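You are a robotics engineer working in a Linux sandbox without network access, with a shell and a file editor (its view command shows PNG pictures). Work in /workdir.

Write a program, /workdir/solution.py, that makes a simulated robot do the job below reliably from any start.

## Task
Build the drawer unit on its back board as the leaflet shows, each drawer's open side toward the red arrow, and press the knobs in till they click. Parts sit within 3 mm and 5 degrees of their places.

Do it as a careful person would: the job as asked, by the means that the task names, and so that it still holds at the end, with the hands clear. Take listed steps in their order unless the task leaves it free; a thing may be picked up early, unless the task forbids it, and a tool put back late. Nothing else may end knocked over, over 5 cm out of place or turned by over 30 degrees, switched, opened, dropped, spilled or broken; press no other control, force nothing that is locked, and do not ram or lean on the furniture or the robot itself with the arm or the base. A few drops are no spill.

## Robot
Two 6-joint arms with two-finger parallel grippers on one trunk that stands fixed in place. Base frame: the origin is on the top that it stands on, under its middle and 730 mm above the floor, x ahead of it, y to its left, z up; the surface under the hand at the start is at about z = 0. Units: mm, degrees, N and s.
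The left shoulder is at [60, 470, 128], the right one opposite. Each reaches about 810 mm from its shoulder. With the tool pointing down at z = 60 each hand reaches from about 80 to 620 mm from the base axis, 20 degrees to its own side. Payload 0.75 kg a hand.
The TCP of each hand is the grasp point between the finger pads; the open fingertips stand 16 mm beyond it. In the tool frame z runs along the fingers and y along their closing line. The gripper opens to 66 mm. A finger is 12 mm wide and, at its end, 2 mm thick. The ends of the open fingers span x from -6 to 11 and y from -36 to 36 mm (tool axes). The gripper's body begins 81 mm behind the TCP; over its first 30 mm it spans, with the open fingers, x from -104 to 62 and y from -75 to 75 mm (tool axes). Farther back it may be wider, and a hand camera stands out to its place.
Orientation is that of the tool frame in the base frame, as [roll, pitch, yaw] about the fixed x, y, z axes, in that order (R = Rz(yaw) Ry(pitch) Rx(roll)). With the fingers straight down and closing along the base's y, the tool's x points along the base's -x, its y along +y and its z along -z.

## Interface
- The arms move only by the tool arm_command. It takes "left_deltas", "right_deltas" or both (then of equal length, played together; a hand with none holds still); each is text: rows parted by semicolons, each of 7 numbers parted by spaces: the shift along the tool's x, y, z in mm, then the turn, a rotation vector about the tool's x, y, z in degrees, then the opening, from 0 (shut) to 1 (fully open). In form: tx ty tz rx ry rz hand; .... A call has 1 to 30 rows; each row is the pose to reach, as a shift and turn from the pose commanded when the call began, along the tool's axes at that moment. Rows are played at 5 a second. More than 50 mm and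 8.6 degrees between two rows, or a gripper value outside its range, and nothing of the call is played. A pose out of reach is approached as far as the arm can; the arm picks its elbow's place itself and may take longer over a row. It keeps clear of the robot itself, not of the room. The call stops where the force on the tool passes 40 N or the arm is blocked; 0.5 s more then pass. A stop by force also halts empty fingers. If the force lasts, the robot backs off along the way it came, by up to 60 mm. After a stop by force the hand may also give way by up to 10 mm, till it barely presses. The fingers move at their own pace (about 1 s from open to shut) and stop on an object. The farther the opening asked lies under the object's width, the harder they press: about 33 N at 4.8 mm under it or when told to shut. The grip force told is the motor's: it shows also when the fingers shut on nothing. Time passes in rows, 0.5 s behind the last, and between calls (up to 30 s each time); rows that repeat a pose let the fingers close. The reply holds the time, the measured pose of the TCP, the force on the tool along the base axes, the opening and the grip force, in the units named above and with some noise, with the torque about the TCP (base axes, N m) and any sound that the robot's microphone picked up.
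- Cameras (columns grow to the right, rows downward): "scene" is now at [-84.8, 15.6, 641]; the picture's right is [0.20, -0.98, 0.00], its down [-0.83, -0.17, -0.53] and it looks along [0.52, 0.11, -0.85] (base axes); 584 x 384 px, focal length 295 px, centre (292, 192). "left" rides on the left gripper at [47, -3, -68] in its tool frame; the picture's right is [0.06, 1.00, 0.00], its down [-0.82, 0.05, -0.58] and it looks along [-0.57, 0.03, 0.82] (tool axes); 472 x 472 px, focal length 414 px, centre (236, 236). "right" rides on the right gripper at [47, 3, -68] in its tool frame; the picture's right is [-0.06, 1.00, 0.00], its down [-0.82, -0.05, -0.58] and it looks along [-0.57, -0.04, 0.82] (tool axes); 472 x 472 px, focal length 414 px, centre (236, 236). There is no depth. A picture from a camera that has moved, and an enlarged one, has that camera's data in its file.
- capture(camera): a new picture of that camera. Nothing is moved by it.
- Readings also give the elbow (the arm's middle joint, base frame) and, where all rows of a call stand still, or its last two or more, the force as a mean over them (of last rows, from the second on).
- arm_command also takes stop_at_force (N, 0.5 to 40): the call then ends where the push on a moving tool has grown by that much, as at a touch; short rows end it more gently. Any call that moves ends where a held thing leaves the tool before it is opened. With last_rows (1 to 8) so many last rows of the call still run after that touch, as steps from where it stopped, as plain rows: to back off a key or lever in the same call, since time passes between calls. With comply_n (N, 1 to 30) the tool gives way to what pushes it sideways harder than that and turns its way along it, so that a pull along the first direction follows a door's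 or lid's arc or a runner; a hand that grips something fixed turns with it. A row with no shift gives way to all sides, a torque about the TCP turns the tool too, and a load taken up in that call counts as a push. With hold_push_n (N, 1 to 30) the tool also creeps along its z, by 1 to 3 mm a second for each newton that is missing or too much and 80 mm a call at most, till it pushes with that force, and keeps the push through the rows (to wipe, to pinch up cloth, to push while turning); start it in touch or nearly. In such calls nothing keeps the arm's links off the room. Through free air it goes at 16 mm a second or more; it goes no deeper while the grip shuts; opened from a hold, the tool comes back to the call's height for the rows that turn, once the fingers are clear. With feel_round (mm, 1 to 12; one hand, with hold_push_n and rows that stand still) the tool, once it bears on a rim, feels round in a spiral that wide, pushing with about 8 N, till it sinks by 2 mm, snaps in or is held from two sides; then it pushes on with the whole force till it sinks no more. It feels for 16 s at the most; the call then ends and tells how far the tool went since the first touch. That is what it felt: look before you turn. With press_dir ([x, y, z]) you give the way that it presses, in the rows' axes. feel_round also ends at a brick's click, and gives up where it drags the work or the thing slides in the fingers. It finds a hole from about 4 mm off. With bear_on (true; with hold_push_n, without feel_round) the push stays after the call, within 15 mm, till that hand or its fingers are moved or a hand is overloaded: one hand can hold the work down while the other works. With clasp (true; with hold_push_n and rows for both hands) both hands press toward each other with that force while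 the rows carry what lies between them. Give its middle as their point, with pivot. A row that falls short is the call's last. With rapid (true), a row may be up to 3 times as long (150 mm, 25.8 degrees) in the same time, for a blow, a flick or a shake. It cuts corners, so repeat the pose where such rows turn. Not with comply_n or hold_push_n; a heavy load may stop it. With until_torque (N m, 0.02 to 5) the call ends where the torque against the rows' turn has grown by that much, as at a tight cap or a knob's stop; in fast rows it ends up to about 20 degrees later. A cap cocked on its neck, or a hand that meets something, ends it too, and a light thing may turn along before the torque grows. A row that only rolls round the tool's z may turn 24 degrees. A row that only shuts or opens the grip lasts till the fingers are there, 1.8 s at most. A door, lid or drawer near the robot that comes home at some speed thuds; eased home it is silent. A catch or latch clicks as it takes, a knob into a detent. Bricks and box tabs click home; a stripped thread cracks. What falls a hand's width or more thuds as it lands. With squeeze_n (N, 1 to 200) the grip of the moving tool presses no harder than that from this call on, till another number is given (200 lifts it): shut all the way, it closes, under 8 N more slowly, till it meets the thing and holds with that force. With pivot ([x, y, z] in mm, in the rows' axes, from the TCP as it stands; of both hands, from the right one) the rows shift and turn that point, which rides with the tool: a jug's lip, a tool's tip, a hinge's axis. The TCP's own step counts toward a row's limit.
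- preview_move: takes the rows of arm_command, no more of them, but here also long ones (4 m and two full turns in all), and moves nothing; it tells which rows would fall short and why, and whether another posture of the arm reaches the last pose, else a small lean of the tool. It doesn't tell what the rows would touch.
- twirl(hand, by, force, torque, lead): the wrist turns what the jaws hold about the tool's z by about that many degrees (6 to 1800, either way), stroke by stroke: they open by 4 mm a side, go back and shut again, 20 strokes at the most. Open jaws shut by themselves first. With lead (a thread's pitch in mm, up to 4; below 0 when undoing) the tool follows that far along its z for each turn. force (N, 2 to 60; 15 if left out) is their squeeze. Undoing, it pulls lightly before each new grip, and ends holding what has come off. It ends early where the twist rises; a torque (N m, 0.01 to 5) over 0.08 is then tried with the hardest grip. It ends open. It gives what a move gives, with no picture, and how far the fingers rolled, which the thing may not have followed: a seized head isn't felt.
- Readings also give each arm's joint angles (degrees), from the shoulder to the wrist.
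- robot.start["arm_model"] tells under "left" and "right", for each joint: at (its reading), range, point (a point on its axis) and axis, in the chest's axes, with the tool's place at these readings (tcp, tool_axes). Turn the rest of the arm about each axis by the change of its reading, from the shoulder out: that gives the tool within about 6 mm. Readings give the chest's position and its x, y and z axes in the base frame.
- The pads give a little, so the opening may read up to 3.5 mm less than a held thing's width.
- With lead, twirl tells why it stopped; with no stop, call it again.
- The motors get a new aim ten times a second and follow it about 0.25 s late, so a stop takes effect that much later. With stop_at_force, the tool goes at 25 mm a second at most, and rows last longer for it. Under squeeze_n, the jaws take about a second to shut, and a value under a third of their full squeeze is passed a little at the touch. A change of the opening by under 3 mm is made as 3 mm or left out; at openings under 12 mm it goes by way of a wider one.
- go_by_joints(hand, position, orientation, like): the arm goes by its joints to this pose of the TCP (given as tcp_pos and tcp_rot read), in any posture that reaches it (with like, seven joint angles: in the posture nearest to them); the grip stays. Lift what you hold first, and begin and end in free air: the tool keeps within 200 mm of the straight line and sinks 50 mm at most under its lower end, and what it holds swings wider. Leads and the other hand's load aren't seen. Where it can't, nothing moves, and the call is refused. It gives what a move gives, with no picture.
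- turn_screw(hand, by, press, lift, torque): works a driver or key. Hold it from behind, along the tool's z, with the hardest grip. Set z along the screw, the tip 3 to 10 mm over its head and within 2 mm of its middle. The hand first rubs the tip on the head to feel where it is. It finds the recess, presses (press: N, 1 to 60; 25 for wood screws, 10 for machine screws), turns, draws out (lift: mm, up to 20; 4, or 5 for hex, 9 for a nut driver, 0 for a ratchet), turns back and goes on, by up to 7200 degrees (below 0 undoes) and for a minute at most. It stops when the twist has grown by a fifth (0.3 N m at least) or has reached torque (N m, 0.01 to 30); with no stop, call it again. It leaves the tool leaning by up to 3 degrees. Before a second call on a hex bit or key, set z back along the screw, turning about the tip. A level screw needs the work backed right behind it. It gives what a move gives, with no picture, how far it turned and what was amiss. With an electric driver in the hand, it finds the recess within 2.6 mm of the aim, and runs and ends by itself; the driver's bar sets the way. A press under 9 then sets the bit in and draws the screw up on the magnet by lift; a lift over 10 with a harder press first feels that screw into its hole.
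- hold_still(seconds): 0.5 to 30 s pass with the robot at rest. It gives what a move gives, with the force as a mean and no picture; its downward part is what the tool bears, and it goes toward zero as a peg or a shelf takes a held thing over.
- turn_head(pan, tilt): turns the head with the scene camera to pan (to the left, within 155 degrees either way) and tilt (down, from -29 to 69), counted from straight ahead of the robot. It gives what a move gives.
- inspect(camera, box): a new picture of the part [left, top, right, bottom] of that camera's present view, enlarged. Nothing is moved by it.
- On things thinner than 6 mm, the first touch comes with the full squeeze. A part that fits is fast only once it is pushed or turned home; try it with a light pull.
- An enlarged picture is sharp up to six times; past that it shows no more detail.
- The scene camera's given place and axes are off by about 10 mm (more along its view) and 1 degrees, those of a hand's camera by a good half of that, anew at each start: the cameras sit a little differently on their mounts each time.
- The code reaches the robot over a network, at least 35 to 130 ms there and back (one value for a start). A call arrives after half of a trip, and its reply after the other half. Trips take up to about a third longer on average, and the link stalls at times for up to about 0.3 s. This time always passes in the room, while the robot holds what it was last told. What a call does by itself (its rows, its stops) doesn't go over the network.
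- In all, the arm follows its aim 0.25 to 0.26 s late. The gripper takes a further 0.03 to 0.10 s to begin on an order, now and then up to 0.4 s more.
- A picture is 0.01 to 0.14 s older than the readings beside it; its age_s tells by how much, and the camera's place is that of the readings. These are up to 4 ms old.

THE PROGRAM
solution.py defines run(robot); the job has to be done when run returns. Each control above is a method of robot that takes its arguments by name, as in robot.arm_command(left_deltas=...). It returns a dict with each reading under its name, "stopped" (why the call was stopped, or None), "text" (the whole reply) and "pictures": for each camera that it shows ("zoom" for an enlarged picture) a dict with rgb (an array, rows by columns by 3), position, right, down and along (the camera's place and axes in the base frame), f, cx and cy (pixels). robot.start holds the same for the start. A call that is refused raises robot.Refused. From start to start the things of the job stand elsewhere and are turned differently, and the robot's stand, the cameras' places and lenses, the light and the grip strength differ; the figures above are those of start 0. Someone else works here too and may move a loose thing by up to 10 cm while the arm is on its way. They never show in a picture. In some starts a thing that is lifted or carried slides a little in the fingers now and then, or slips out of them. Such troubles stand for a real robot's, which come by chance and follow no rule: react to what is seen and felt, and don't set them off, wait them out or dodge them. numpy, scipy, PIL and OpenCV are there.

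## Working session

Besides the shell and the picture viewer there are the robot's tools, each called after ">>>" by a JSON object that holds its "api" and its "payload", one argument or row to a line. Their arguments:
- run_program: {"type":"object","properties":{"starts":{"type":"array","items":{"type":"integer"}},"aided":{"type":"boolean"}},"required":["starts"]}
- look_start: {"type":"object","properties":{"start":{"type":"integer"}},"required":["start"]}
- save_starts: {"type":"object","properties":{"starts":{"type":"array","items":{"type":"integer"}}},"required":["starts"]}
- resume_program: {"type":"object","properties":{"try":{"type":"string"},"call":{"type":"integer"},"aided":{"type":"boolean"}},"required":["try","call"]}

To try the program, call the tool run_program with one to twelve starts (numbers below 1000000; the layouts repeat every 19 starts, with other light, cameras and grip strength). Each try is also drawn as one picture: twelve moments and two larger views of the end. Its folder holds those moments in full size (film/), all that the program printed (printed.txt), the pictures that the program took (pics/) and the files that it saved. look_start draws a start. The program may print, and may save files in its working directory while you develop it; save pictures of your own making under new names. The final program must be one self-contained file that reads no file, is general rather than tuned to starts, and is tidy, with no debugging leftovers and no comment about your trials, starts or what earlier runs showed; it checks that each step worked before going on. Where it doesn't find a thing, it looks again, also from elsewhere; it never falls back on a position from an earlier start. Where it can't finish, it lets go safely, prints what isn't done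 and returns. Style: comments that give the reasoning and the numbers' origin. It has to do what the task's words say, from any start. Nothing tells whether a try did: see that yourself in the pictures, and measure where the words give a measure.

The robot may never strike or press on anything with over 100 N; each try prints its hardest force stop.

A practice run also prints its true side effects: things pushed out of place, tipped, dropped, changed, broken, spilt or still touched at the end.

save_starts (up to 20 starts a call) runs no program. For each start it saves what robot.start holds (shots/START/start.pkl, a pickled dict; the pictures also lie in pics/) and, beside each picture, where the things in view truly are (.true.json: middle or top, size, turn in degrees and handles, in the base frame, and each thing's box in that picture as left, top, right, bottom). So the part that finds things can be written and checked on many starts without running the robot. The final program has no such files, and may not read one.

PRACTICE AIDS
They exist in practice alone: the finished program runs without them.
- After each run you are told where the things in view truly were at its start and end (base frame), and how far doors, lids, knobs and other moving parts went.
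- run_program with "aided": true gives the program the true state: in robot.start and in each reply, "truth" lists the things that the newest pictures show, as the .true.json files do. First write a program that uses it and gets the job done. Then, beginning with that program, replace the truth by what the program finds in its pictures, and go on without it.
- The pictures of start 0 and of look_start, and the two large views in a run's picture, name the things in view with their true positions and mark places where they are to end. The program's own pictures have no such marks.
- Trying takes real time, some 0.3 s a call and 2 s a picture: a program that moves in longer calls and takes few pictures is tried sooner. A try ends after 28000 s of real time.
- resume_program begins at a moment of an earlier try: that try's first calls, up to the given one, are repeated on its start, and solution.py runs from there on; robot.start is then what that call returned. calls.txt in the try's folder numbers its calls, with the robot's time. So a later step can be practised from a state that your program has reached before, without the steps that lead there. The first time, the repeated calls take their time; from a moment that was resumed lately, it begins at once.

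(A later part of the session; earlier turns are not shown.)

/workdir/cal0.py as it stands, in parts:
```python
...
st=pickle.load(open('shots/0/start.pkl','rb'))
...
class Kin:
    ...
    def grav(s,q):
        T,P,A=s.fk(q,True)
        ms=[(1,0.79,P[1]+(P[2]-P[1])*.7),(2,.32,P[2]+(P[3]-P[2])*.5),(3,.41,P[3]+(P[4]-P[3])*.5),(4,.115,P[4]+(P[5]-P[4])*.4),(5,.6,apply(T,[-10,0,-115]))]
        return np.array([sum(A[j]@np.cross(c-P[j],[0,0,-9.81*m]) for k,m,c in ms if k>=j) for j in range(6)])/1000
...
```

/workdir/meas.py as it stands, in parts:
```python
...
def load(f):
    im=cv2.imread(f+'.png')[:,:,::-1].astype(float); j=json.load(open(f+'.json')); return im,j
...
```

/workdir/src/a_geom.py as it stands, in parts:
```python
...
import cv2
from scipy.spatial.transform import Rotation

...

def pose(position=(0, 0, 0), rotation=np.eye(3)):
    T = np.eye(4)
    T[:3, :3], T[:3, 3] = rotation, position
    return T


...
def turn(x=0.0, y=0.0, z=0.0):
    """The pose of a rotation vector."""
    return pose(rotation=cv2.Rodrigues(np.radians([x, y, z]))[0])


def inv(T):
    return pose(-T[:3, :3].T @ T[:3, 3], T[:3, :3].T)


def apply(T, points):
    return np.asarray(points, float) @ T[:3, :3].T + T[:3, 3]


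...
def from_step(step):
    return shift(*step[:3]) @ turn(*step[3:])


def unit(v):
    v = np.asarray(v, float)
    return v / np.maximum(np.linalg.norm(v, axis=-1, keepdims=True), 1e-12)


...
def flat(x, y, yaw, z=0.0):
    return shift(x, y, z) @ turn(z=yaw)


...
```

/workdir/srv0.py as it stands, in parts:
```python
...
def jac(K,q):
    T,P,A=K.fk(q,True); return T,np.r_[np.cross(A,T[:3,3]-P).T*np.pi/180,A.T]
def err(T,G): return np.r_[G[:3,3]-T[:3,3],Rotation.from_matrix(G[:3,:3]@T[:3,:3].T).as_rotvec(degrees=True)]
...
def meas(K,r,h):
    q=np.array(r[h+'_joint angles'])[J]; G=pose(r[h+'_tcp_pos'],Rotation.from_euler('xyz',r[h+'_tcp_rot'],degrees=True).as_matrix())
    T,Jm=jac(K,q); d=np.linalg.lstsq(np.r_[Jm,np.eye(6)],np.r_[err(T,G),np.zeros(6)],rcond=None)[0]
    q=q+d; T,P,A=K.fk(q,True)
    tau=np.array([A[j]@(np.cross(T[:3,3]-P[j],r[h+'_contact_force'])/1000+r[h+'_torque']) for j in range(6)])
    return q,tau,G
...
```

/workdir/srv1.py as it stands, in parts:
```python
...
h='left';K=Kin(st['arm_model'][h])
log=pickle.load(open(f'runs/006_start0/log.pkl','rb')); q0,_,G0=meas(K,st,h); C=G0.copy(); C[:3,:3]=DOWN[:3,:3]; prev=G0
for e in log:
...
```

```bash
cd /workdir; cat > srv2.py <<'E'
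exec(open('srv0.py').read().split("if __name__")[0])
import sys
log=pickle.load(open(f'runs/007_start1/log.pkl','rb')); st=log[0][1]
for h in ('left','right'):
    K=Kin(st['arm_model'][h]); q0,_,G0=meas(K,st,h); S=[]; X=np.eye(4); qp=q0
    for i,e in enumerate(log[1:]):
        X=X@from_step(np.array(e[1][h+'_deltas'].split(';')[-1].split(),float)[:6]); q,tau,G=meas(K,e[2],h); S.append((X,q,tau,K.grav(q),i%3))
        if 'out of reach' in e[2]['text'] or e[2]['stopped']: print(i,e[2]['text'][-300:])
    def res(x,full=False):
        C0=G0@from_step(x[:6]); R=[]
        for X,q,tau,g,k in S:
            if k==0 and not full: continue
            T,Jm=jac(K,q); d=np.linalg.solve(Jm,err(T,C0@X)); T,Jm=jac(K,q+d); d+=np.linalg.solve(Jm,err(T,C0@X))
            R.append(np.r_[d-x[6:12]*tau-x[12:18]*g,d,tau,g] if full else d-x[6:12]*tau-x[12:18]*g)
        return np.array(R) if full else np.r_[np.ravel(R),x*1e-3]
    r=least_squares(res,np.zeros(18),loss='soft_l1',f_scale=.2); E=res(r.x,True)
    print('C0',r.x[:6],'deg/Nm',r.x[6:12],'sag',r.x[12:18],'rms',[E[k::3,:6].std(0) for k in range(3)])
    for k in range(3): print('d mean',E[k::3,6:12].mean(0),'sd',E[k::3,6:12].std(0),'tau',E[k::3,12:18].mean(0),E[k::3,12:18].std(0))
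    if h=='left': print(E[:21,6:])
    pickle.dump((E,S),open(f'tmp/srv_{h}.pkl','wb'))
E
python3 srv2.py
```

```text
C0 [-0.27  0.5  -5.25  0.77 -0.61 -0.01] deg/Nm [-0.16  0.34 -0.13 -0.24  0.06 -4.96] sag [ -0.    -0.06  -0.15  -1.86  -2.34 -11.97] rms [array([0.23, 0.55, 0.14, 0.16, 0.28, 0.31]), array([0.14, 0.53, 0.12, 0.11, 0.22, 0.21]), array([0.12, 0.57, 0.12, 0.11, 0.19, 0.18])]
d mean [-0.02 -0.34 -0.57 -0.04 -0.08 -0.03] sd [0.23 0.68 0.6  0.24 0.36 0.35] tau [0.02 0.4  0.47 0.07 0.19 0.01] [0.28 0.9  3.84 0.24 2.08 0.03]
d mean [-0.   -0.36 -0.54 -0.04 -0.1  -0.04] sd [0.15 0.6  0.47 0.18 0.28 0.24] tau [-0.    0.34  0.43  0.04  0.18  0.01] [0.28 0.7  3.31 0.21 1.83 0.03]
d mean [ 0.01 -0.34 -0.5  -0.04 -0.1  -0.04] sd [0.12 0.52 0.28 0.16 0.24 0.23] tau [-0.02  0.14  0.08  0.01  0.01  0.  ] [0.19 0.28 1.82 0.13 1.17 0.03]
[[-0.32 -1.02  0.12  0.19 -0.29 -0.6   0.1  -0.35 -3.52  0.35 -1.69  0.05  0.    2.73  3.38 -0.09  0.05  0.01]
 [-0.23 -0.95 -0.05  0.19 -0.18 -0.5   0.06 -0.2  -3.4   0.27 -1.72  0.02  0.    2.72  3.37 -0.09  0.05  0.01]
 [-0.19 -0.83 -0.24  0.18 -0.19 -0.48 -0.09 -0.08 -1.97  0.04 -1.    0.02  0.    2.71  3.37 -0.09  0.04  0.01]
 [-0.14  0.38 -1.18 -0.32  0.26  0.57 -0.29  1.43  4.59  0.3   1.9  -0.01  0.    4.22  3.41  0.07  0.02 -0.01]
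 [-0.04  0.2  -1.01 -0.26  0.19  0.41 -0.35  0.56  3.65  0.15  1.76  0.02  0.    4.24  3.41  0.07  0.02 -0.01]
 [ 0.04  0.13 -0.78 -0.26  0.16  0.41 -0.3   0.01  1.78  0.03  1.11 -0.04  0.    4.25  3.41  0.07  0.02 -0.01]
 [ 0.07  0.27 -1.29  0.2   0.39 -0.64 -0.37  1.29  4.77 -0.32  2.5   0.02  0.    5.77  3.37 -0.05 -0.03  0.01]
 [ 0.08  0.   -0.98  0.04  0.1  -0.39  0.12  1.24  3.94 -0.07  1.93  0.01  0.    5.79  3.37 -0.06 -0.04  0.01]
 [ 0.04 -0.11 -0.66 -0.01 -0.01 -0.4  -0.03  0.04  1.87 -0.08  1.19  0.    0.    5.81  3.37 -0.06 -0.04  0.01]
 [-0.07 -1.19 -0.06 -0.14 -0.21  0.48 -0.06 -0.56 -4.13  0.26 -2.23  0.02  0.    3.78  3.44 -0.01  0.11  0.01]
 [-0.06 -1.18 -0.1  -0.02 -0.22  0.07  0.17 -0.03 -2.39  0.28 -1.58  0.01  0.    3.78  3.44 -0.01  0.11  0.01]
 [-0.06 -1.07 -0.21  0.01 -0.27  0.06 -0.05  0.19 -1.55  0.08 -1.13 -0.02  0.    3.77  3.44 -0.01  0.11  0.01]
 [ 0.54 -0.63 -0.57  0.17 -0.06  0.32 -0.04  0.55 -1.23 -0.05 -1.53 -0.05  0.    2.51  3.44 -0.04  0.06  0.01]
 [ 0.16 -0.6  -0.54  0.19 -0.08  0.13 -0.29  0.5  -0.33 -0.3  -0.76 -0.05  0.    2.51  3.44 -0.04  0.06  0.01]
 [ 0.14 -0.5  -0.5   0.14 -0.15  0.12 -0.04  0.56 -0.48 -0.11 -0.84 -0.06  0.    2.5   3.44 -0.04  0.06  0.01]
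 [-0.12  0.19 -0.82 -0.29 -0.49  0.09  0.07  1.18  4.04  0.45  2.06  0.03  0.    3.55  3.31  0.09  0.02 -0.01]
 [-0.12  0.16 -0.75 -0.21 -0.47  0.08 -0.06  0.63  3.61  0.32  2.09 -0.    0.    3.56  3.31  0.09  0.03 -0.01]
 [-0.09  0.09 -0.48 -0.19 -0.43  0.09 -0.04  0.27  2.05  0.18  1.28  0.    0.    3.57  3.32  0.09  0.03 -0.01]
 [ 0.02  0.07 -1.16  0.24  0.05 -0.    0.37  1.8   4.9  -0.26  2.78 -0.03  0.    6.7   3.42 -0.01  0.01  0.  ]
 [ 0.02  0.01 -0.98  0.14  0.01  0.04  0.39  1.27  3.97 -0.16  2.5  -0.01  0.    6.71  3.42 -0.02  0.01  0.  ]
 [-0.04 -0.09 -0.77  0.14 -0.03  0.01  0.    0.53  2.07 -0.24  1.34 -0.02  0.    6.72  3.42 -0.02  0.01  0.  ]]
C0 [ -1.11  -0.29 -10.12  -1.21  -0.63  -0.03] deg/Nm [-0.15 -0.07 -0.11 -0.11  0.01 -2.96] sag [ -0.    -0.05  -0.19  -1.29  -1.95 -13.  ] rms [array([0.24, 0.82, 0.17, 0.16, 0.21, 0.34]), array([0.17, 0.73, 0.14, 0.13, 0.17, 0.21]), array([0.15, 0.6 , 0.14, 0.11, 0.17, 0.22])]
d mean [-0.01 -0.4  -0.67  0.04 -0.06 -0.01] sd [0.26 0.78 0.51 0.19 0.26 0.36] tau [-0.04  0.36  0.1  -0.01 -0.11 -0.  ] [0.33 0.74 3.52 0.26 2.02 0.04]
d mean [-0.01 -0.42 -0.65  0.02 -0.06 -0.02] sd [0.18 0.7  0.4  0.16 0.21 0.24] tau [-0.01  0.37  0.08  0.03 -0.15  0.  ] [0.38 0.6  3.2  0.22 1.88 0.03]
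d mean [-0.01 -0.39 -0.62  0.04 -0.07 -0.03] sd [0.15 0.59 0.23 0.14 0.19 0.24] tau [ 0.    0.18 -0.1   0.02 -0.18 -0.  ] [0.28 0.32 1.89 0.14 1.27 0.03]
```

```bash
cd /workdir && sed -i "s/np.cross(T\[:3,3\]-P\[j\],r\[h+'_contact_force'\])/np.cross(P[4]-P[j],r[h+'_contact_force'])/" srv0.py && python3 srv2.py | head -17;  python3 srv2.py | tail -4
```

```text
C0 [ 0.77  1.09 -5.84  0.77 -0.58 -0.02] deg/Nm [-0.27 -0.46 -0.29 -1.31 -0.82 -5.5 ] sag [ -0.    -0.13  -0.1   -0.77  -0.02 -12.72] rms [array([0.25, 0.17, 0.16, 0.14, 0.19, 0.31]), array([0.13, 0.15, 0.14, 0.11, 0.15, 0.19]), array([0.13, 0.14, 0.14, 0.09, 0.15, 0.18])]
d mean [-0.02 -0.58 -0.42 -0.02  0.04 -0.02] sd [0.26 0.68 0.57 0.24 0.34 0.35] tau [ 0.05  0.18  0.25  0.01 -0.02  0.01] [0.26 1.42 1.72 0.09 0.28 0.03]
d mean [-0.   -0.59 -0.4  -0.03  0.02 -0.04] sd [0.16 0.61 0.44 0.18 0.26 0.24] tau [ 0.01  0.13  0.23  0.01 -0.03  0.01] [0.26 1.42 1.43 0.08 0.27 0.03]
d mean [ 0.01 -0.58 -0.36 -0.03  0.02 -0.03] sd [0.13 0.52 0.25 0.16 0.22 0.22] tau [-0.01  0.12  0.06  0.01 -0.01  0.  ] [0.18 1.25 0.63 0.07 0.18 0.03]
[[-0.26 -1.27  0.21  0.2  -0.12 -0.51  0.34  1.63 -1.54 -0.05  0.3   0.05  0.    2.73  3.38 -0.09  0.05  0.01]
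 [-0.17 -1.2   0.04  0.2  -0.   -0.41  0.3   1.81 -1.39 -0.07  0.29  0.02  0.    2.72  3.37 -0.09  0.05  0.01]
 [-0.13 -1.08 -0.15  0.2  -0.02 -0.39  0.05  1.11 -0.78 -0.08  0.2   0.02  0.    2.71  3.37 -0.09  0.04  0.01]
 [-0.19  0.16 -1.03 -0.32  0.36  0.51 -0.02 -0.74  2.42  0.12 -0.29 -0.01  0.    4.22  3.41  0.07  0.02 -0.01]
 [-0.09 -0.02 -0.86 -0.26  0.29  0.36 -0.1  -1.52  1.56  0.06 -0.34  0.02  0.    4.24  3.41  0.07  0.02 -0.01]
 [-0.01 -0.1  -0.63 -0.26  0.26  0.35 -0.16 -1.17  0.6   0.09 -0.08 -0.04  0.    4.25  3.41  0.07  0.02 -0.01]
 [ 0.08  0.03 -1.06  0.22  0.43 -0.63 -0.45 -1.52  1.96 -0.09 -0.31  0.03  0.    5.77  3.37 -0.05 -0.03  0.01]
 [ 0.08 -0.24 -0.75  0.06  0.13 -0.38  0.07 -1.    1.7  -0.08 -0.32  0.01  0.    5.79  3.37 -0.06 -0.04  0.01]
 [ 0.04 -0.34 -0.43  0.    0.02 -0.39 -0.07 -1.34  0.49 -0.04 -0.2   0.    0.    5.81  3.37 -0.06 -0.04  0.01]
 [-0.19 -1.39  0.04 -0.13 -0.07  0.38  0.1   1.87 -1.69  0.11  0.21  0.02  0.    3.78  3.44 -0.01  0.11  0.01]
 [-0.18 -1.39  0.01 -0.02 -0.07 -0.04  0.27  1.53 -0.83  0.08 -0.03  0.01  0.    3.78  3.44 -0.01  0.11  0.01]
 [-0.18 -1.28 -0.11  0.02 -0.12 -0.04  0.03  1.32 -0.42  0.06  0.01 -0.02  0.    3.77  3.44 -0.01  0.11  0.01]
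 [ 0.57 -0.87 -0.49  0.18  0.12  0.39  0.12  1.78 -0.01 -0.11 -0.3  -0.05  0.    2.51  3.44 -0.04  0.06  0.01]
C0 [  0.15  -1.06 -11.3   -1.26  -0.75  -0.01] deg/Nm [-0.37 -0.46 -0.26 -0.92 -0.44 -3.58] sag [  0.    -0.15  -0.11  -1.18  -0.88 -18.02] rms [array([0.22, 0.21, 0.14, 0.13, 0.17, 0.34]), array([0.13, 0.15, 0.13, 0.1 , 0.14, 0.2 ]), array([0.12, 0.14, 0.13, 0.1 , 0.16, 0.2 ])]
d mean [-0.01 -0.78 -0.45  0.03 -0.01  0.01] sd [0.29 0.79 0.5  0.2  0.25 0.38] tau [-0.03  0.46  0.2   0.   -0.   -0.  ] [0.28 1.58 1.55 0.09 0.24 0.04]
d mean [-0.   -0.8  -0.43  0.01 -0.02  0.  ] sd [0.19 0.7  0.39 0.16 0.2  0.24] tau [ 0.01  0.51  0.22  0.02 -0.02  0.  ] [0.32 1.6  1.36 0.08 0.22 0.03]
d mean [-0.01 -0.77 -0.4   0.03 -0.03 -0.  ] sd [0.14 0.6  0.22 0.14 0.17 0.23] tau [ 0.02  0.34  0.06  0.01 -0.02 -0.  ] [0.23 1.4  0.64 0.06 0.15 0.03]
```

```bash
cd /workdir
cat > src/b_shapes.py <<'E'


# ---------------------------------------------------------------- the kit's shapes
class Shape:
    """The edges that a camera can see of a thing, and boxes that stand for its bulk."""

    def __init__(self):
        self.samples = np.zeros((0, 13))    # point, direction, the two faces' normals, rounding
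        self.boxes = []

    def edge(self, a, b, first, second, rounding=0.0, margin=1.2, spacing=1.5):
        a, b = np.array(a, float), np.array(b, float)
        length = np.linalg.norm(b - a)
        margin = min(margin, 0.35 * length)
        along = np.linspace(margin, length - margin, max(2, int(length / spacing)))
        rest = np.r_[unit(b - a), first, second, rounding]
        rows = np.c_[a + along[:, None] * rest[:3], np.tile(rest, (len(along), 1))]
        self.samples = np.r_[self.samples, rows]
        return self

    def prism(self, outline, low, high, frame=np.eye(4), rounding=0.0):
        """The edges of an anticlockwise outline, drawn out along the frame's z."""
        corners = np.array(outline, float)
        sides = unit(np.roll(corners, -1, 0) - corners)
        normals = np.c_[sides[:, 1], -sides[:, 0], 0 * sides[:, 0]] @ frame[:3, :3].T
        for i, (a, b) in enumerate(zip(corners, np.roll(corners, -1, 0))):
            for z, up in ((low, -1), (high, 1)):
                self.edge(apply(frame, [*a, z]), apply(frame, [*b, z]), normals[i], up * frame[:3, 2], rounding)
            if sides[i - 1, 0] * sides[i, 1] > sides[i - 1, 1] * sides[i, 0]:       # an outer corner
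                self.edge(apply(frame, [*a, low]), apply(frame, [*a, high]), normals[i - 1], normals[i], rounding)
        return self

    def mark(self, outline, z):
        """A figure that is painted on a face that looks up."""
        for a, b in zip(outline, outline[1:] + outline[:1]):
            self.edge([*a, z], [*b, z], UP, UP, margin=0.8, spacing=1.0)
        return self

    def ring(self, x, y, z, radius, count=24):
        angles = np.radians(np.arange(count) * 360 / count)
        out, zero = np.c_[np.cos(angles), np.sin(angles), 0 * angles], np.zeros((count, 1))
        rows = np.c_[[x, y, z] + radius * out, np.cross(UP, out), zero + UP, zero + UP, zero]
        self.samples = np.r_[self.samples, rows]
        return self

    def box(self, low, high):
        self.boxes.append(np.sort(np.array([low, high], float), axis=0))
        return self


def rectangle(x, y, middle=(0, 0)):
    return [(middle[0] + i * x, middle[1] + j * y) for i, j in ((-1, -1), (1, -1), (1, 1), (-1, 1))]


UP = np.array([0.0, 0.0, 1.0])

# All sizes were measured on the kit's parts in enlarged pictures. The unit's frame lies on the back
# board's upper face, in the middle between the grooves: x along the cross boards, y toward the arrow.
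BACK_THICK, GROOVE_DEPTH, WALL_TOP = 18.0, 8.0, 75.0
SIDE_X, CROSS_Y, DIVIDER_X = 99.0, 57.0, 32.0
PLAY = 0.25             # on each side of a board in its groove
ARROW = (0.0, 83.6, 0.0)


def back_board_shape():
    shape = Shape().prism(rectangle(115, 92.5, (0, 12.5)), -BACK_THICK, 0, rounding=0.6)
    inner, outer, end = SIDE_X - 6 - PLAY, SIDE_X + 6 + PLAY, 71 + PLAY
    near, far = CROSS_Y - 6 - PLAY, CROSS_Y + 6 + PLAY
    for s in (1, -1):
        shape.edge([s * outer, -end, 0], [s * outer, end, 0], UP, [-s, 0, 0])
        shape.edge([s * inner, -near, 0], [s * inner, near, 0], UP, [s, 0, 0])
        shape.edge([-inner, s * near, 0], [inner, s * near, 0], UP, [0, s, 0])
        shape.edge([-inner, s * far, 0], [inner, s * far, 0], UP, [0, -s, 0])
        for t in (1, -1):
            shape.edge([s * inner, t * end, 0], [s * outer, t * end, 0], UP, [0, -t, 0])
            shape.edge([s * inner, t * far, 0], [s * inner, t * end, 0], UP, [s, 0, 0])
        shape.box([s * outer, -80, -GROOVE_DEPTH], [s * 115, 105, 0])
        shape.box([-inner, s * far, -GROOVE_DEPTH], [inner, s * end, 0])
    shape.box([-115, end, -GROOVE_DEPTH], [115, 105, 0]).box([-115, -80, -GROOVE_DEPTH], [115, -end, 0])
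    shape.box([-inner, -near, -GROOVE_DEPTH], [inner, near, 0])
    shape.box([-115, -80, -BACK_THICK], [115, 105, -GROOVE_DEPTH])
    return shape.mark([(-17.3, 76.5), (17.3, 76.5), (0, 97.7)], 0)


# A board's frame lies in the middle of its lower edge: x along it, z up, its grooves on the side of +y.
def grooved_shape(length, grooves):
    outline = [(-length / 2, -6), (length / 2, -6), (length / 2, 6)]
    for middle, width in sorted(grooves, reverse=True):
        a, b = middle + width / 2 + PLAY, middle - width / 2 - PLAY
        outline += [(a, 6), (a, 2), (b, 2), (b, 6)]
    shape = Shape().prism(outline + [(-length / 2, 6)], 0, 83, rounding=0.6)
    ends = [p[0] for p in outline[2:] if p[1] == 6] + [-length / 2]
    for a, b in zip(ends[::2], ends[1::2]):
        shape.box([a, 2, 0], [b, 6, 83])
    return shape.box([-length / 2, -6, 0], [length / 2, 2, 83])


def divider_shape(length, slots, from_top):
    """A 6 mm board with slots through half its height."""
    half, lower, upper, shape = length / 2, [], [], Shape()
    cuts = [x + s * (3 + PLAY) for x in slots for s in (-1, 1)]
    for a, b in zip(cuts[::2], cuts[1::2]):
        if from_top:
            upper = [(b, 75), (b, 37.25), (a, 37.25), (a, 75)] + upper
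        else:
            lower += [(a, 0), (a, 37.75), (b, 37.75), (b, 0)]
    for a, b in zip([-half] + cuts[1::2], cuts[::2] + [half]):
        shape.box([a, -3, 0], [b, 3, 75])
    shape.box([-half, -3, 0 if from_top else 37.75], [half, 3, 37.25 if from_top else 75])
    outline = [(-half, 0)] + lower + [(half, 0), (half, 75)] + upper + [(-half, 75)]
    return shape.prism(outline, -3, 3, turn(x=90), rounding=0.6)


BACK_BOARD = back_board_shape()
SIDE_BOARD = grooved_shape(142, [(-CROSS_Y, 12), (0, 6), (CROSS_Y, 12)])
CROSS_BOARD = grooved_shape(193, [(-DIVIDER_X, 6), (DIVIDER_X, 6)])
LONG_DIVIDER = divider_shape(193, [-DIVIDER_X, DIVIDER_X], True)
SHORT_DIVIDER = divider_shape(109, [0], False)


class Thing:
    def __init__(self, name, shape, T):
        self.name, self.shape, self.T = name, shape, T
E
cat > src/c_vision.py <<'E'


# ---------------------------------------------------------------- fitting shapes to pictures
class View:
    """A picture and the pose of its camera (x to the right, y down, z along the view)."""

    def __init__(self, picture, T=None):
        self.rgb = np.ascontiguousarray(picture["rgb"][..., :3]).astype(np.float32)
        self.size = np.array(self.rgb.shape[1::-1])
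        self.f, self.centre = picture["f"], np.array([picture["cx"], picture["cy"]])
        u, _, vt = np.linalg.svd(np.c_[picture["right"], picture["down"], picture["along"]])
        self.given = pose(picture["position"], u @ vt)
        self.T = self.given if T is None else T
        self.maps = {}

    def pixels(self, local):
        return local[..., :2] / np.maximum(local[..., 2:], 1.0) * self.f + self.centre

    def project(self, points):
        return self.pixels(apply(inv(self.T), points))

    def on_level(self, pixel, z):
        """The point at height z that a pixel shows."""
        ray = self.T[:3, :3] @ np.r_[(np.asarray(pixel) - self.centre) / self.f, 1]
        return self.T[:3, 3] + ray * (z - self.T[2, 3]) / ray[2]

    def shows(self, pixels, margin=0.0):
        return ((pixels > margin) & (pixels < self.size - margin)).all(-1)

    def colours(self, pixels):
        at = (np.atleast_2d(pixels).reshape(-1, np.shape(pixels)[-2] if np.ndim(pixels) > 1 else 1, 2) - 0.5)
        at = at.astype(np.float32)
        found = cv2.remap(self.rgb, at[..., 0], at[..., 1], cv2.INTER_CUBIC, borderMode=cv2.BORDER_REPLICATE)
        return found.reshape(np.shape(pixels)[:-1] + (3,))

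    def edge_maps(self, blur):
        """For 12 directions: near 1 on an edge across that direction, falling off within `blur` pixels."""
        if blur not in self.maps:
            smooth = cv2.GaussianBlur(self.rgb, (0, 0), 0.8)
            gx, gy = (cv2.Sobel(smooth, cv2.CV_32F, i, 1 - i) / 8 for i in (1, 0))
            xx, xy, yy = (gx * gx).sum(2), (gx * gy).sum(2), (gy * gy).sum(2)
            strength, angle = np.sqrt(xx + yy), 0.5 * np.arctan2(2 * xy, xx - yy)
            strength = np.clip((strength - 3) / 12, 0, 1)       # grain stays under 3 levels a pixel
            maps = [strength * np.cos(angle - k * np.pi / 12) ** 16 for k in range(12)]
            self.maps[blur] = np.array([cv2.GaussianBlur(m.astype(np.float32), (0, 0), blur) for m in maps])
        return self.maps[blur]


def hidden(points, eye, things):
    """Which of the points lie behind a box of the things, as seen from the eye."""
    behind = np.zeros(len(points), bool)
    for thing in things:
        local = inv(thing.T)
        start = apply(local, points)
        step = apply(local, eye) - start
        step[abs(step) < 1e-9] = 1e-9
        for box in thing.shape.boxes:
            a, b = (box[0] - start) / step, (box[1] - start) / step
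            enter, leave = np.minimum(a, b).max(1), np.maximum(a, b).min(1)
            behind |= (np.maximum(enter, 0) < np.minimum(leave, 1))
    return behind


def visible_edges(view, camera, shape, T, others=(), spacing=3.0):
    """Points and directions (in the shape's frame) of the edges that the camera sees of a shape at T."""
    relative = inv(camera) @ T
    eye = inv(relative)[:3, 3]
    point, along, first, second, rounding = np.split(shape.samples, [3, 6, 9, 12], axis=1)
    sight = unit(eye - point)
    facing = np.c_[(first * sight).sum(1), (second * sight).sum(1)]
    # A rounded edge shows where the line of sight grazes it, or, between two faces in view, at its middle.
    between = unit(first + second)
    grazing = unit(np.cross(along, sight))
    grazing *= np.sign((grazing * between).sum(1, keepdims=True))
    outline = facing.min(1, keepdims=True) < 0
    seen = point + rounding * (np.where(outline, grazing, between) - first - second)
    local = apply(relative, seen)
    keep = (facing.max(1) > 0.04) & (local[:, 2] > 15) & view.shows(view.pixels(local), 4)
    keep &= np.linalg.norm(np.cross(along, sight), axis=1) > 0.15
    index = np.flatnonzero(keep)
    cells = np.floor(view.pixels(local[index]) / spacing).astype(int)
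    index = index[np.unique(cells[:, 0] * 4096 + cells[:, 1], return_index=True)[1]]
    clear = apply(T, point[index] + 0.15 * between[index] + 0.3 * sight[index])
    index = index[~hidden(clear, camera[:3, 3], [Thing("", shape, T), *others])]
    return seen[index], along[index]


def image_normals(view, relative, points, along):
    pixels = view.pixels(apply(relative, points))
    tangent = unit(view.pixels(apply(relative, points + 0.1 * along)) - pixels)
    return pixels, np.c_[-tangent[:, 1], tangent[:, 0]]


def find_edges(view, pixels, normals, reach):
    """How far along each normal the nearest good edge lies, and its contrast (0 where there is none)."""
    steps = np.arange(-np.ceil(reach) - 2.5, np.ceil(reach) + 2.6, 0.5)
    line = pixels[:, None] + steps[:, None] * normals[:, None]
    sideways = np.c_[normals[:, 1], -normals[:, 0]][:, None]
    profile = sum(view.colours(line + k * sideways) for k in (-1.2, 0, 1.2)) / 3
    slope = np.linalg.norm(gaussian_filter1d(profile, 1.4, axis=1, order=1), axis=2) * 2
    peak = np.zeros(slope.shape, bool)
    peak[:, 1:-1] = (slope[:, 1:-1] >= slope[:, :-2]) & (slope[:, 1:-1] > slope[:, 2:])
    merit = np.sqrt(slope) * peak * (abs(steps) <= reach) * np.exp(-0.5 * (steps / reach) ** 2)
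    rows, best = np.arange(len(pixels)), np.clip(merit.argmax(1), 1, len(steps) - 2)
    before, top, after = (slope[rows, best + k] for k in (-1, 0, 1))
    offset = steps[best] + 0.25 * (before - after) / np.minimum(before - 2 * top + after, -1e-6)
    return offset, np.where((merit[rows, best] > 0) & (top > 6), top, 0.0)


class Fit:
    """Finds the numbers x that lay shapes on the edges in pictures.

    links: (view, shape, place, others), where place(x) gives the camera's and the shape's pose.
    spread: how far each number is expected to lie from 0.
    """

    def __init__(self, links, spread, reaches=(6, 4, 2.5, 1.5), start=None):
        self.links, self.spread = links, np.array(spread, float)
        self.x = np.zeros(len(spread)) if start is None else np.array(start, float)
        for reach in reaches:
            self.match(reach)
            for _ in range(3):
                self.improve(max(0.35, reach / 4))
        self.match(reaches[-1])
        misses = np.split(self.misses(self.x), np.cumsum([len(m[0]) for m in self.matches])[:-1])
        self.hits = np.array([(abs(miss) < 0.8).sum() for miss in misses])
        self.share = self.hits.sum() / max(1, self.expected.sum())
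        self.error = np.sqrt(np.diag(self.covariance))

    def match(self, reach):
        self.matches, self.expected = [], np.zeros(len(self.links), int)
        for k, (view, shape, place, others) in enumerate(self.links):
            camera, T = place(self.x)
            points, along = visible_edges(view, camera, shape, T, others)
            pixels, normals = image_normals(view, inv(camera) @ T, points, along)
            offset, contrast = find_edges(view, pixels, normals, reach) if len(points) else np.zeros((2, 0))
            good = contrast > 0
            self.expected[k] = len(points)
            self.matches.append((points[good], (pixels + offset[:, None] * normals)[good], normals[good],
                                 np.minimum(contrast[good] / 25, 1.0)))

    def misses(self, x):
        result = []
        for (view, _, place, _), (points, pixels, normals, _) in zip(self.links, self.matches):
            camera, T = place(x)
            result.append(((view.pixels(apply(inv(camera) @ T, points)) - pixels) * normals).sum(1))
        return np.concatenate(result)

    def improve(self, tolerance):
        miss = self.misses(self.x)
        slopes = np.stack([(self.misses(self.x + 1e-3 * e) - miss) / 1e-3 for e in np.eye(len(self.x))], 1)
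        # Neighbouring points share their errors, so each counts as if it were good to 1.2 pixels only.
        weight = np.concatenate([m[3] for m in self.matches]) / (1 + (miss / tolerance) ** 2) / 1.2 ** 2
        self.covariance = np.linalg.inv((slopes.T * weight) @ slopes + np.diag(self.spread ** -2))
        self.x = self.x - self.covariance @ ((slopes.T * weight) @ miss + self.x / self.spread ** 2)


def edge_scores(view, relatives, points, along, blur):
    """The mean edge strength under a shape's points, for each of many poses in the camera's frame."""
    maps, relatives = view.edge_maps(blur), np.asarray(relatives)
    local = points @ relatives[:, :3, :3].transpose(0, 2, 1) + relatives[:, None, :3, 3]
    pixels = view.pixels(local)
    tangent = view.pixels(local + along @ relatives[:, :3, :3].transpose(0, 2, 1)) - pixels
    direction = np.round(np.arctan2(tangent[..., 0], -tangent[..., 1]) * 12 / np.pi).astype(int) % 12
    column, row = (np.clip(pixels[..., k].astype(int), 0, view.size[k] - 1) for k in (0, 1))
    return (maps[direction, row, column] * view.shows(pixels)).mean(1)


def aim_view(view, things, reach, others=(), rolls=(0,)):
    """Turns a camera's pose so that the things' edges fall on edges; returns that pose."""
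    edges = [visible_edges(view, view.T, t.shape, t.T, [o for o in [*things, *others] if o is not t], 6)
             for t in things]
    points = np.concatenate([apply(t.T, e[0]) for t, e in zip(things, edges)])
    along = np.concatenate([e[1] @ t.T[:3, :3].T for t, e in zip(things, edges)])
    if len(points) < 10:
        return view.T
    steps = np.degrees(np.arange(-reach, reach + 1, 2.5) / view.f)
    turns = Rotation.from_rotvec([(a, b, c) for a in steps for b in steps for c in rolls], degrees=True)
    relatives = np.tile(np.eye(4), (len(turns), 1, 1))
    relatives[:, :3, :3] = turns.as_matrix()
    relatives = relatives @ inv(view.T)
    scores = np.concatenate([edge_scores(view, part, points, along, 2.0)
                             for part in np.array_split(relatives, 1 + len(relatives) // 500)])
    return inv(relatives[scores.argmax()])


def blobs(mask, least):
    """Middle, area and mask of each patch of a mask."""
    count, labels, stats, middles = cv2.connectedComponentsWithStats(mask.astype(np.uint8))
    return [(middles[i] + 0.5, stats[i, 4], labels == i) for i in range(1, count) if stats[i, 4] >= least]
E
sed -i 's/^from scipy.spatial.transform import Rotation/from scipy.ndimage import gaussian_filter1d\nfrom scipy.spatial.transform import Rotation/' src/a_geom.py
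cat > dv.py <<'E'
# offline helpers
import glob,pickle,json,sys,time
for f in sorted(glob.glob('/workdir/src/[a-y]_*.py')): exec(compile(open(f).read(),f,'exec'))
np.set_printoptions(suppress=True,linewidth=170,precision=2)
def loadpic(f):
    f=f[:-4] if f.endswith('.png') else f
    j=json.load(open(f+'.json')); j['rgb']=cv2.imread(f+'.png')[:,:,::-1].copy(); return j
def overlay(view,items,scale=2,others=(),cam=None):
    im=cv2.resize(view.rgb.astype(np.uint8),None,fx=scale,fy=scale,interpolation=cv2.INTER_CUBIC)
    cam=view.T if cam is None else cam
    for k,t in enumerate(items):
        p,a=visible_edges(view,cam,t.shape,t.T,[o for o in [*items,*others] if o is not t],2)
        for u in view.pixels(apply(inv(cam)@t.T,p))*scale:
            cv2.circle(im,(int((u[0]-.5)*16),int((u[1]-.5)*16)),10,[(255,0,0),(0,255,255),(0,80,255),(255,0,255)][k%4],-1,cv2.LINE_AA,4)
    return im
def sheet(ims,cols,path='/workdir/tmp/a.png'):
    h=max(i.shape[0] for i in ims);w=max(i.shape[1] for i in ims); M=np.zeros((h*((len(ims)+cols-1)//cols),w*cols,3),np.uint8)
    for k,i in enumerate(ims): M[(k//cols)*h:(k//cols)*h+i.shape[0],(k%cols)*w:(k%cols)*w+i.shape[1]]=i
    cv2.imwrite(path,M[:,:,::-1])
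E
cat > t1.py <<'E'
exec(open('dv.py').read())
log=pickle.load(open('runs/004_start0/log.pkl','rb')); pics=[e[3] for e in log if e[0]=='pic']
shapes=[SHORT_DIVIDER]*2+[LONG_DIVIDER]+[CROSS_BOARD]*2+[SIDE_BOARD]*2
ims=[]
for p in pics[-4:]:
    th=[Thing('b',s,flat(207+41*i,385,-90,8)) for i,s in enumerate(shapes)]
    V=View(p); V.T=V.T@from_step([2,-9,0.5,.5,-3,2.5]); t0=time.time()
    V.T=aim_view(V,th,30,rolls=(-1,0,1))
    T0=V.T
    F=Fit([(V,t.shape,(lambda x,t=t:(T0@from_step(x),t.T)),[o for o in th if o is not t]) for t in th],[5,5,5,2,2,2])
    V.T=T0@from_step(F.x); print(F.share,F.hits,F.expected,F.error,time.time()-t0)
    for t in th:
        T1=t.T; G=Fit([(V,t.shape,(lambda x:(V.T,T1@from_step(x))),[o for o in th if o is not t])],[2,1,.3,1,.3,1],(3,2,1.5)); print('   ',G.x,G.share,G.hits); t.T=T1@from_step(G.x)
    ims.append(overlay(V,th))
sheet(ims[:2],2)
E
python3 t1.py
```

```text
0.8719362745098039 [  0   0  75 423 420 205 300] [  0   0 112 506 456 231 327] [0.18 0.34 0.09 0.08 0.05 0.02] 0.4569382667541504
    [0. 0. 0. 0. 0. 0.] 0.0 [0]
    [0. 0. 0. 0. 0. 0.] 0.0 [0]
    [-0.02 -0.07 -0.01 -0.09  0.02  0.01] 0.6696428571428571 [75]
    [-0.01 -0.05  0.03 -0.07 -0.02  0.02] 0.8402366863905325 [426]
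    [-0.    0.03  0.02  0.04 -0.01 -0.02] 0.9186813186813186 [418]
    [ 0.04  0.14  0.01  0.1  -0.    0.01] 0.9912280701754386 [226]
    [ 0.06 -0.02 -0.   -0.03 -0.03  0.02] 0.9141104294478528 [298]
0.7457044673539519 [  0   0   0  64 264  91 232] [  0   0   0  90 335 170 278] [0.1  0.37 0.08 0.1  0.03 0.02] 0.4137837886810303
    [0. 0. 0. 0. 0. 0.] 0.0 [0]
    [0. 0. 0. 0. 0. 0.] 0.0 [0]
    [0. 0. 0. 0. 0. 0.] 0.0 [0]
    [-0.   -0.04  0.    0.   -0.   -0.02] 0.7058823529411765 [60]
    [-0.1   0.05  0.14  0.    0.07 -0.03] 0.8165680473372781 [276]
    [-0.03  0.36  0.15  0.31  0.04 -0.  ] 0.9171597633136095 [155]
    [-0.01 -0.02  0.02 -0.01  0.04  0.03] 0.8345323741007195 [232]
0.7864849517319704 [109 170 288 212 310 200  96] [211 191 321 226 330 262 220] [0.28 0.61 0.11 0.12 0.06 0.02] 0.42774200439453125
    [-0.04 -0.17  0.03 -0.15  0.01 -0.01] 0.5215311004784688 [109]
    [ 0.02  0.11  0.02  0.1  -0.01  0.02] 0.8842105263157894 [168]
    [-0.02  0.11  0.01  0.09 -0.   -0.  ] 0.8913043478260869 [287]
    [ 0.01  0.16  0.06  0.1  -0.    0.02] 0.9380530973451328 [212]
    [ 0.01 -0.04  0.03 -0.04 -0.02 -0.01] 0.939209726443769 [309]
    [ 0.03  0.07 -0.    0.09 -0.    0.03] 0.7701149425287356 [201]
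    [ 0.02  0.19 -0.02  0.2  -0.02  0.07] 0.43119266055045874 [94]
0.8520614389652384 [  0 154 309 208 299  84   0] [  0 194 356 210 339 138   0] [0.14 0.51 0.1  0.1  0.03 0.02] 0.3820834159851074
    [0. 0. 0. 0. 0. 0.] 0.0 [0]
    [-0.05 -0.01  0.04 -0.01  0.01  0.06] 0.7970297029702971 [161]
    [-0.08  0.04 -0.01  0.03  0.02 -0.01] 0.8711484593837535 [311]
    [ 0.1   0.45  0.08  0.31 -0.02  0.03] 0.9904306220095693 [207]
    [ 0.11 -0.05  0.02 -0.02 -0.05 -0.01] 0.878698224852071 [297]
    [-0.02  0.05 -0.03 -0.1  -0.05 -0.08] 0.625 [85]
    [0. 0. 0. 0. 0. 0.] 0.0 [0]
```

View /workdir/tmp/a.png

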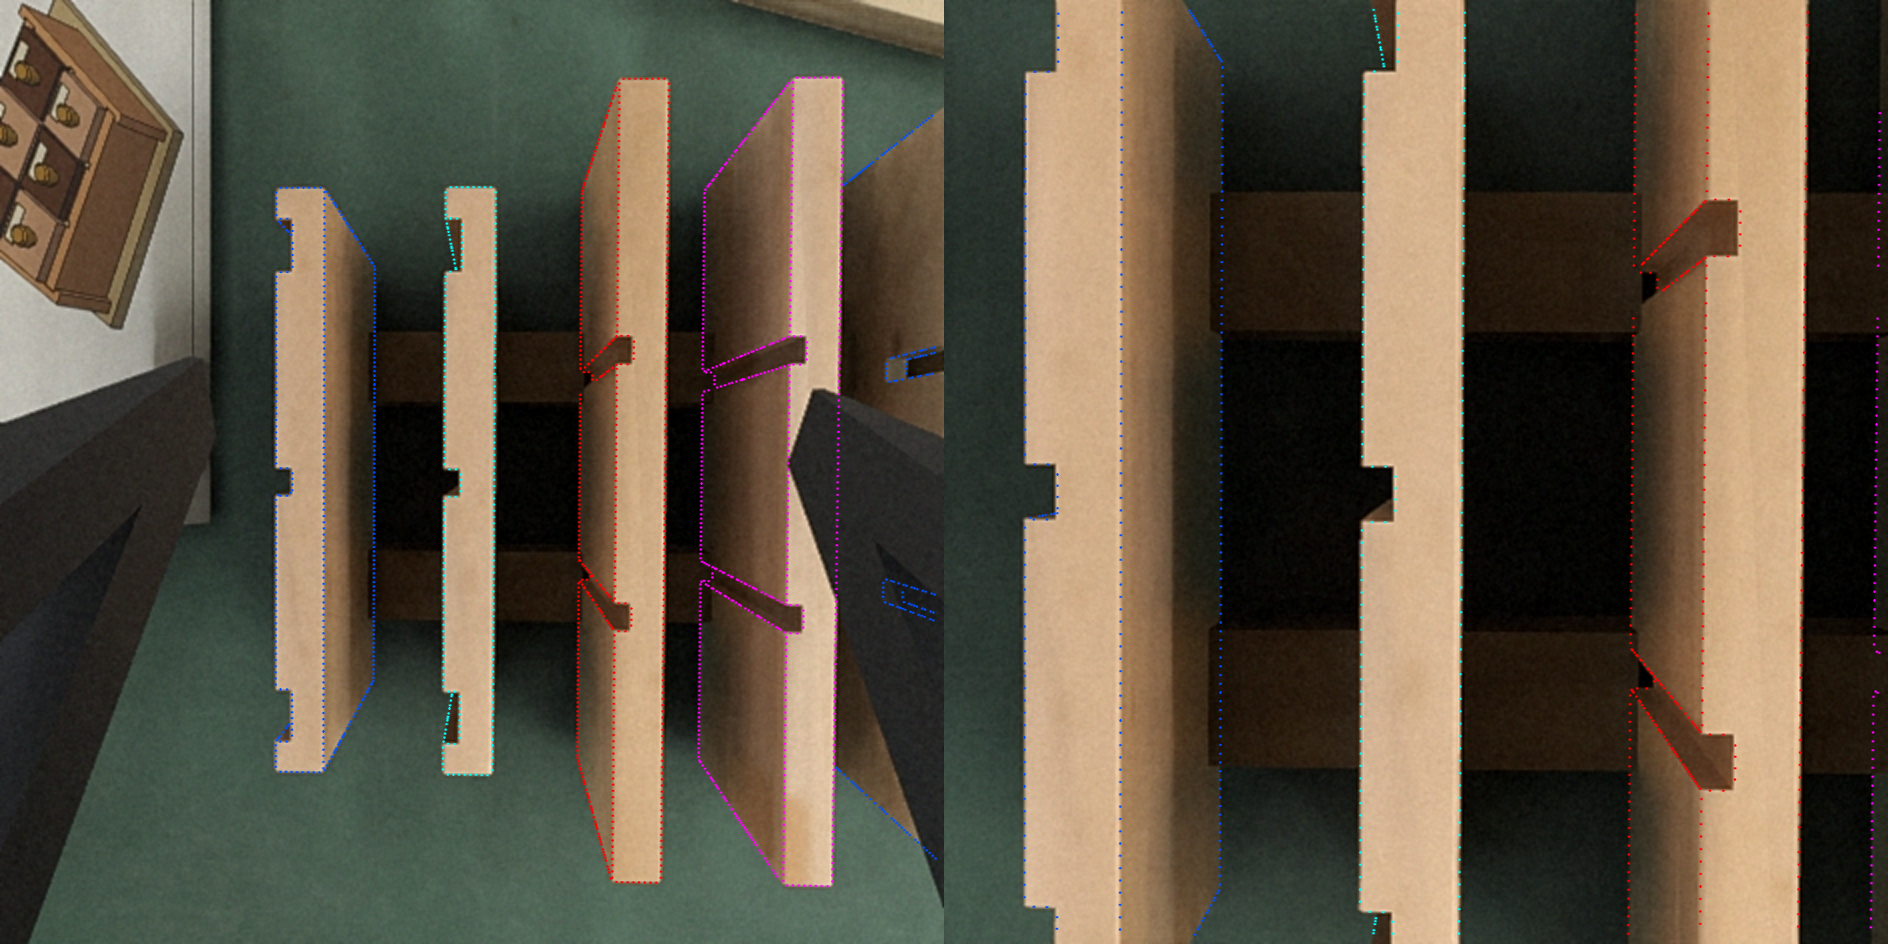

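```bash
cd /workdir && sed -i 's/outline += \[(a, 6), (a, 2), (b, 2), (b, 6)\]/outline += [(a, 6), (a, 2.25), (b, 2.25), (b, 6)]/; s/shape.box(\[a, 2, 0\]/shape.box([a, 2.25, 0]/; s/\[length \/ 2, 2, 83\]/[length \/ 2, 2.25, 83]/' src/b_shapes.py && cat > t2.py <<'E'
exec(open('dv.py').read())
log=pickle.load(open('runs/006_start0/log.pkl','rb')); pics=[e[3] for e in log if e[0]=='pic' and e[2]=='fing']
ims=[]
for k in (2,4,6):
    im=(255*(pics[k]['rgb']/255.)**.5).astype(np.uint8)[150:472]
    im=cv2.resize(im,None,fx=2,fy=2,interpolation=cv2.INTER_CUBIC)
    for x in range(0,472,50): cv2.line(im,(2*x,0),(2*x,8),(255,0,0)); cv2.putText(im,str(x),(2*x,20),0,.4,(255,0,0))
    for y in range(150,472,50): cv2.line(im,(0,2*y-300),(8,2*y-300),(255,0,0)); cv2.putText(im,str(y),(10,2*y-300),0,.4,(255,0,0))
    ims.append(im)
sheet(ims[:1]+ims[2:],2)
E
python3 t2.py
```

```text
(no output)
```

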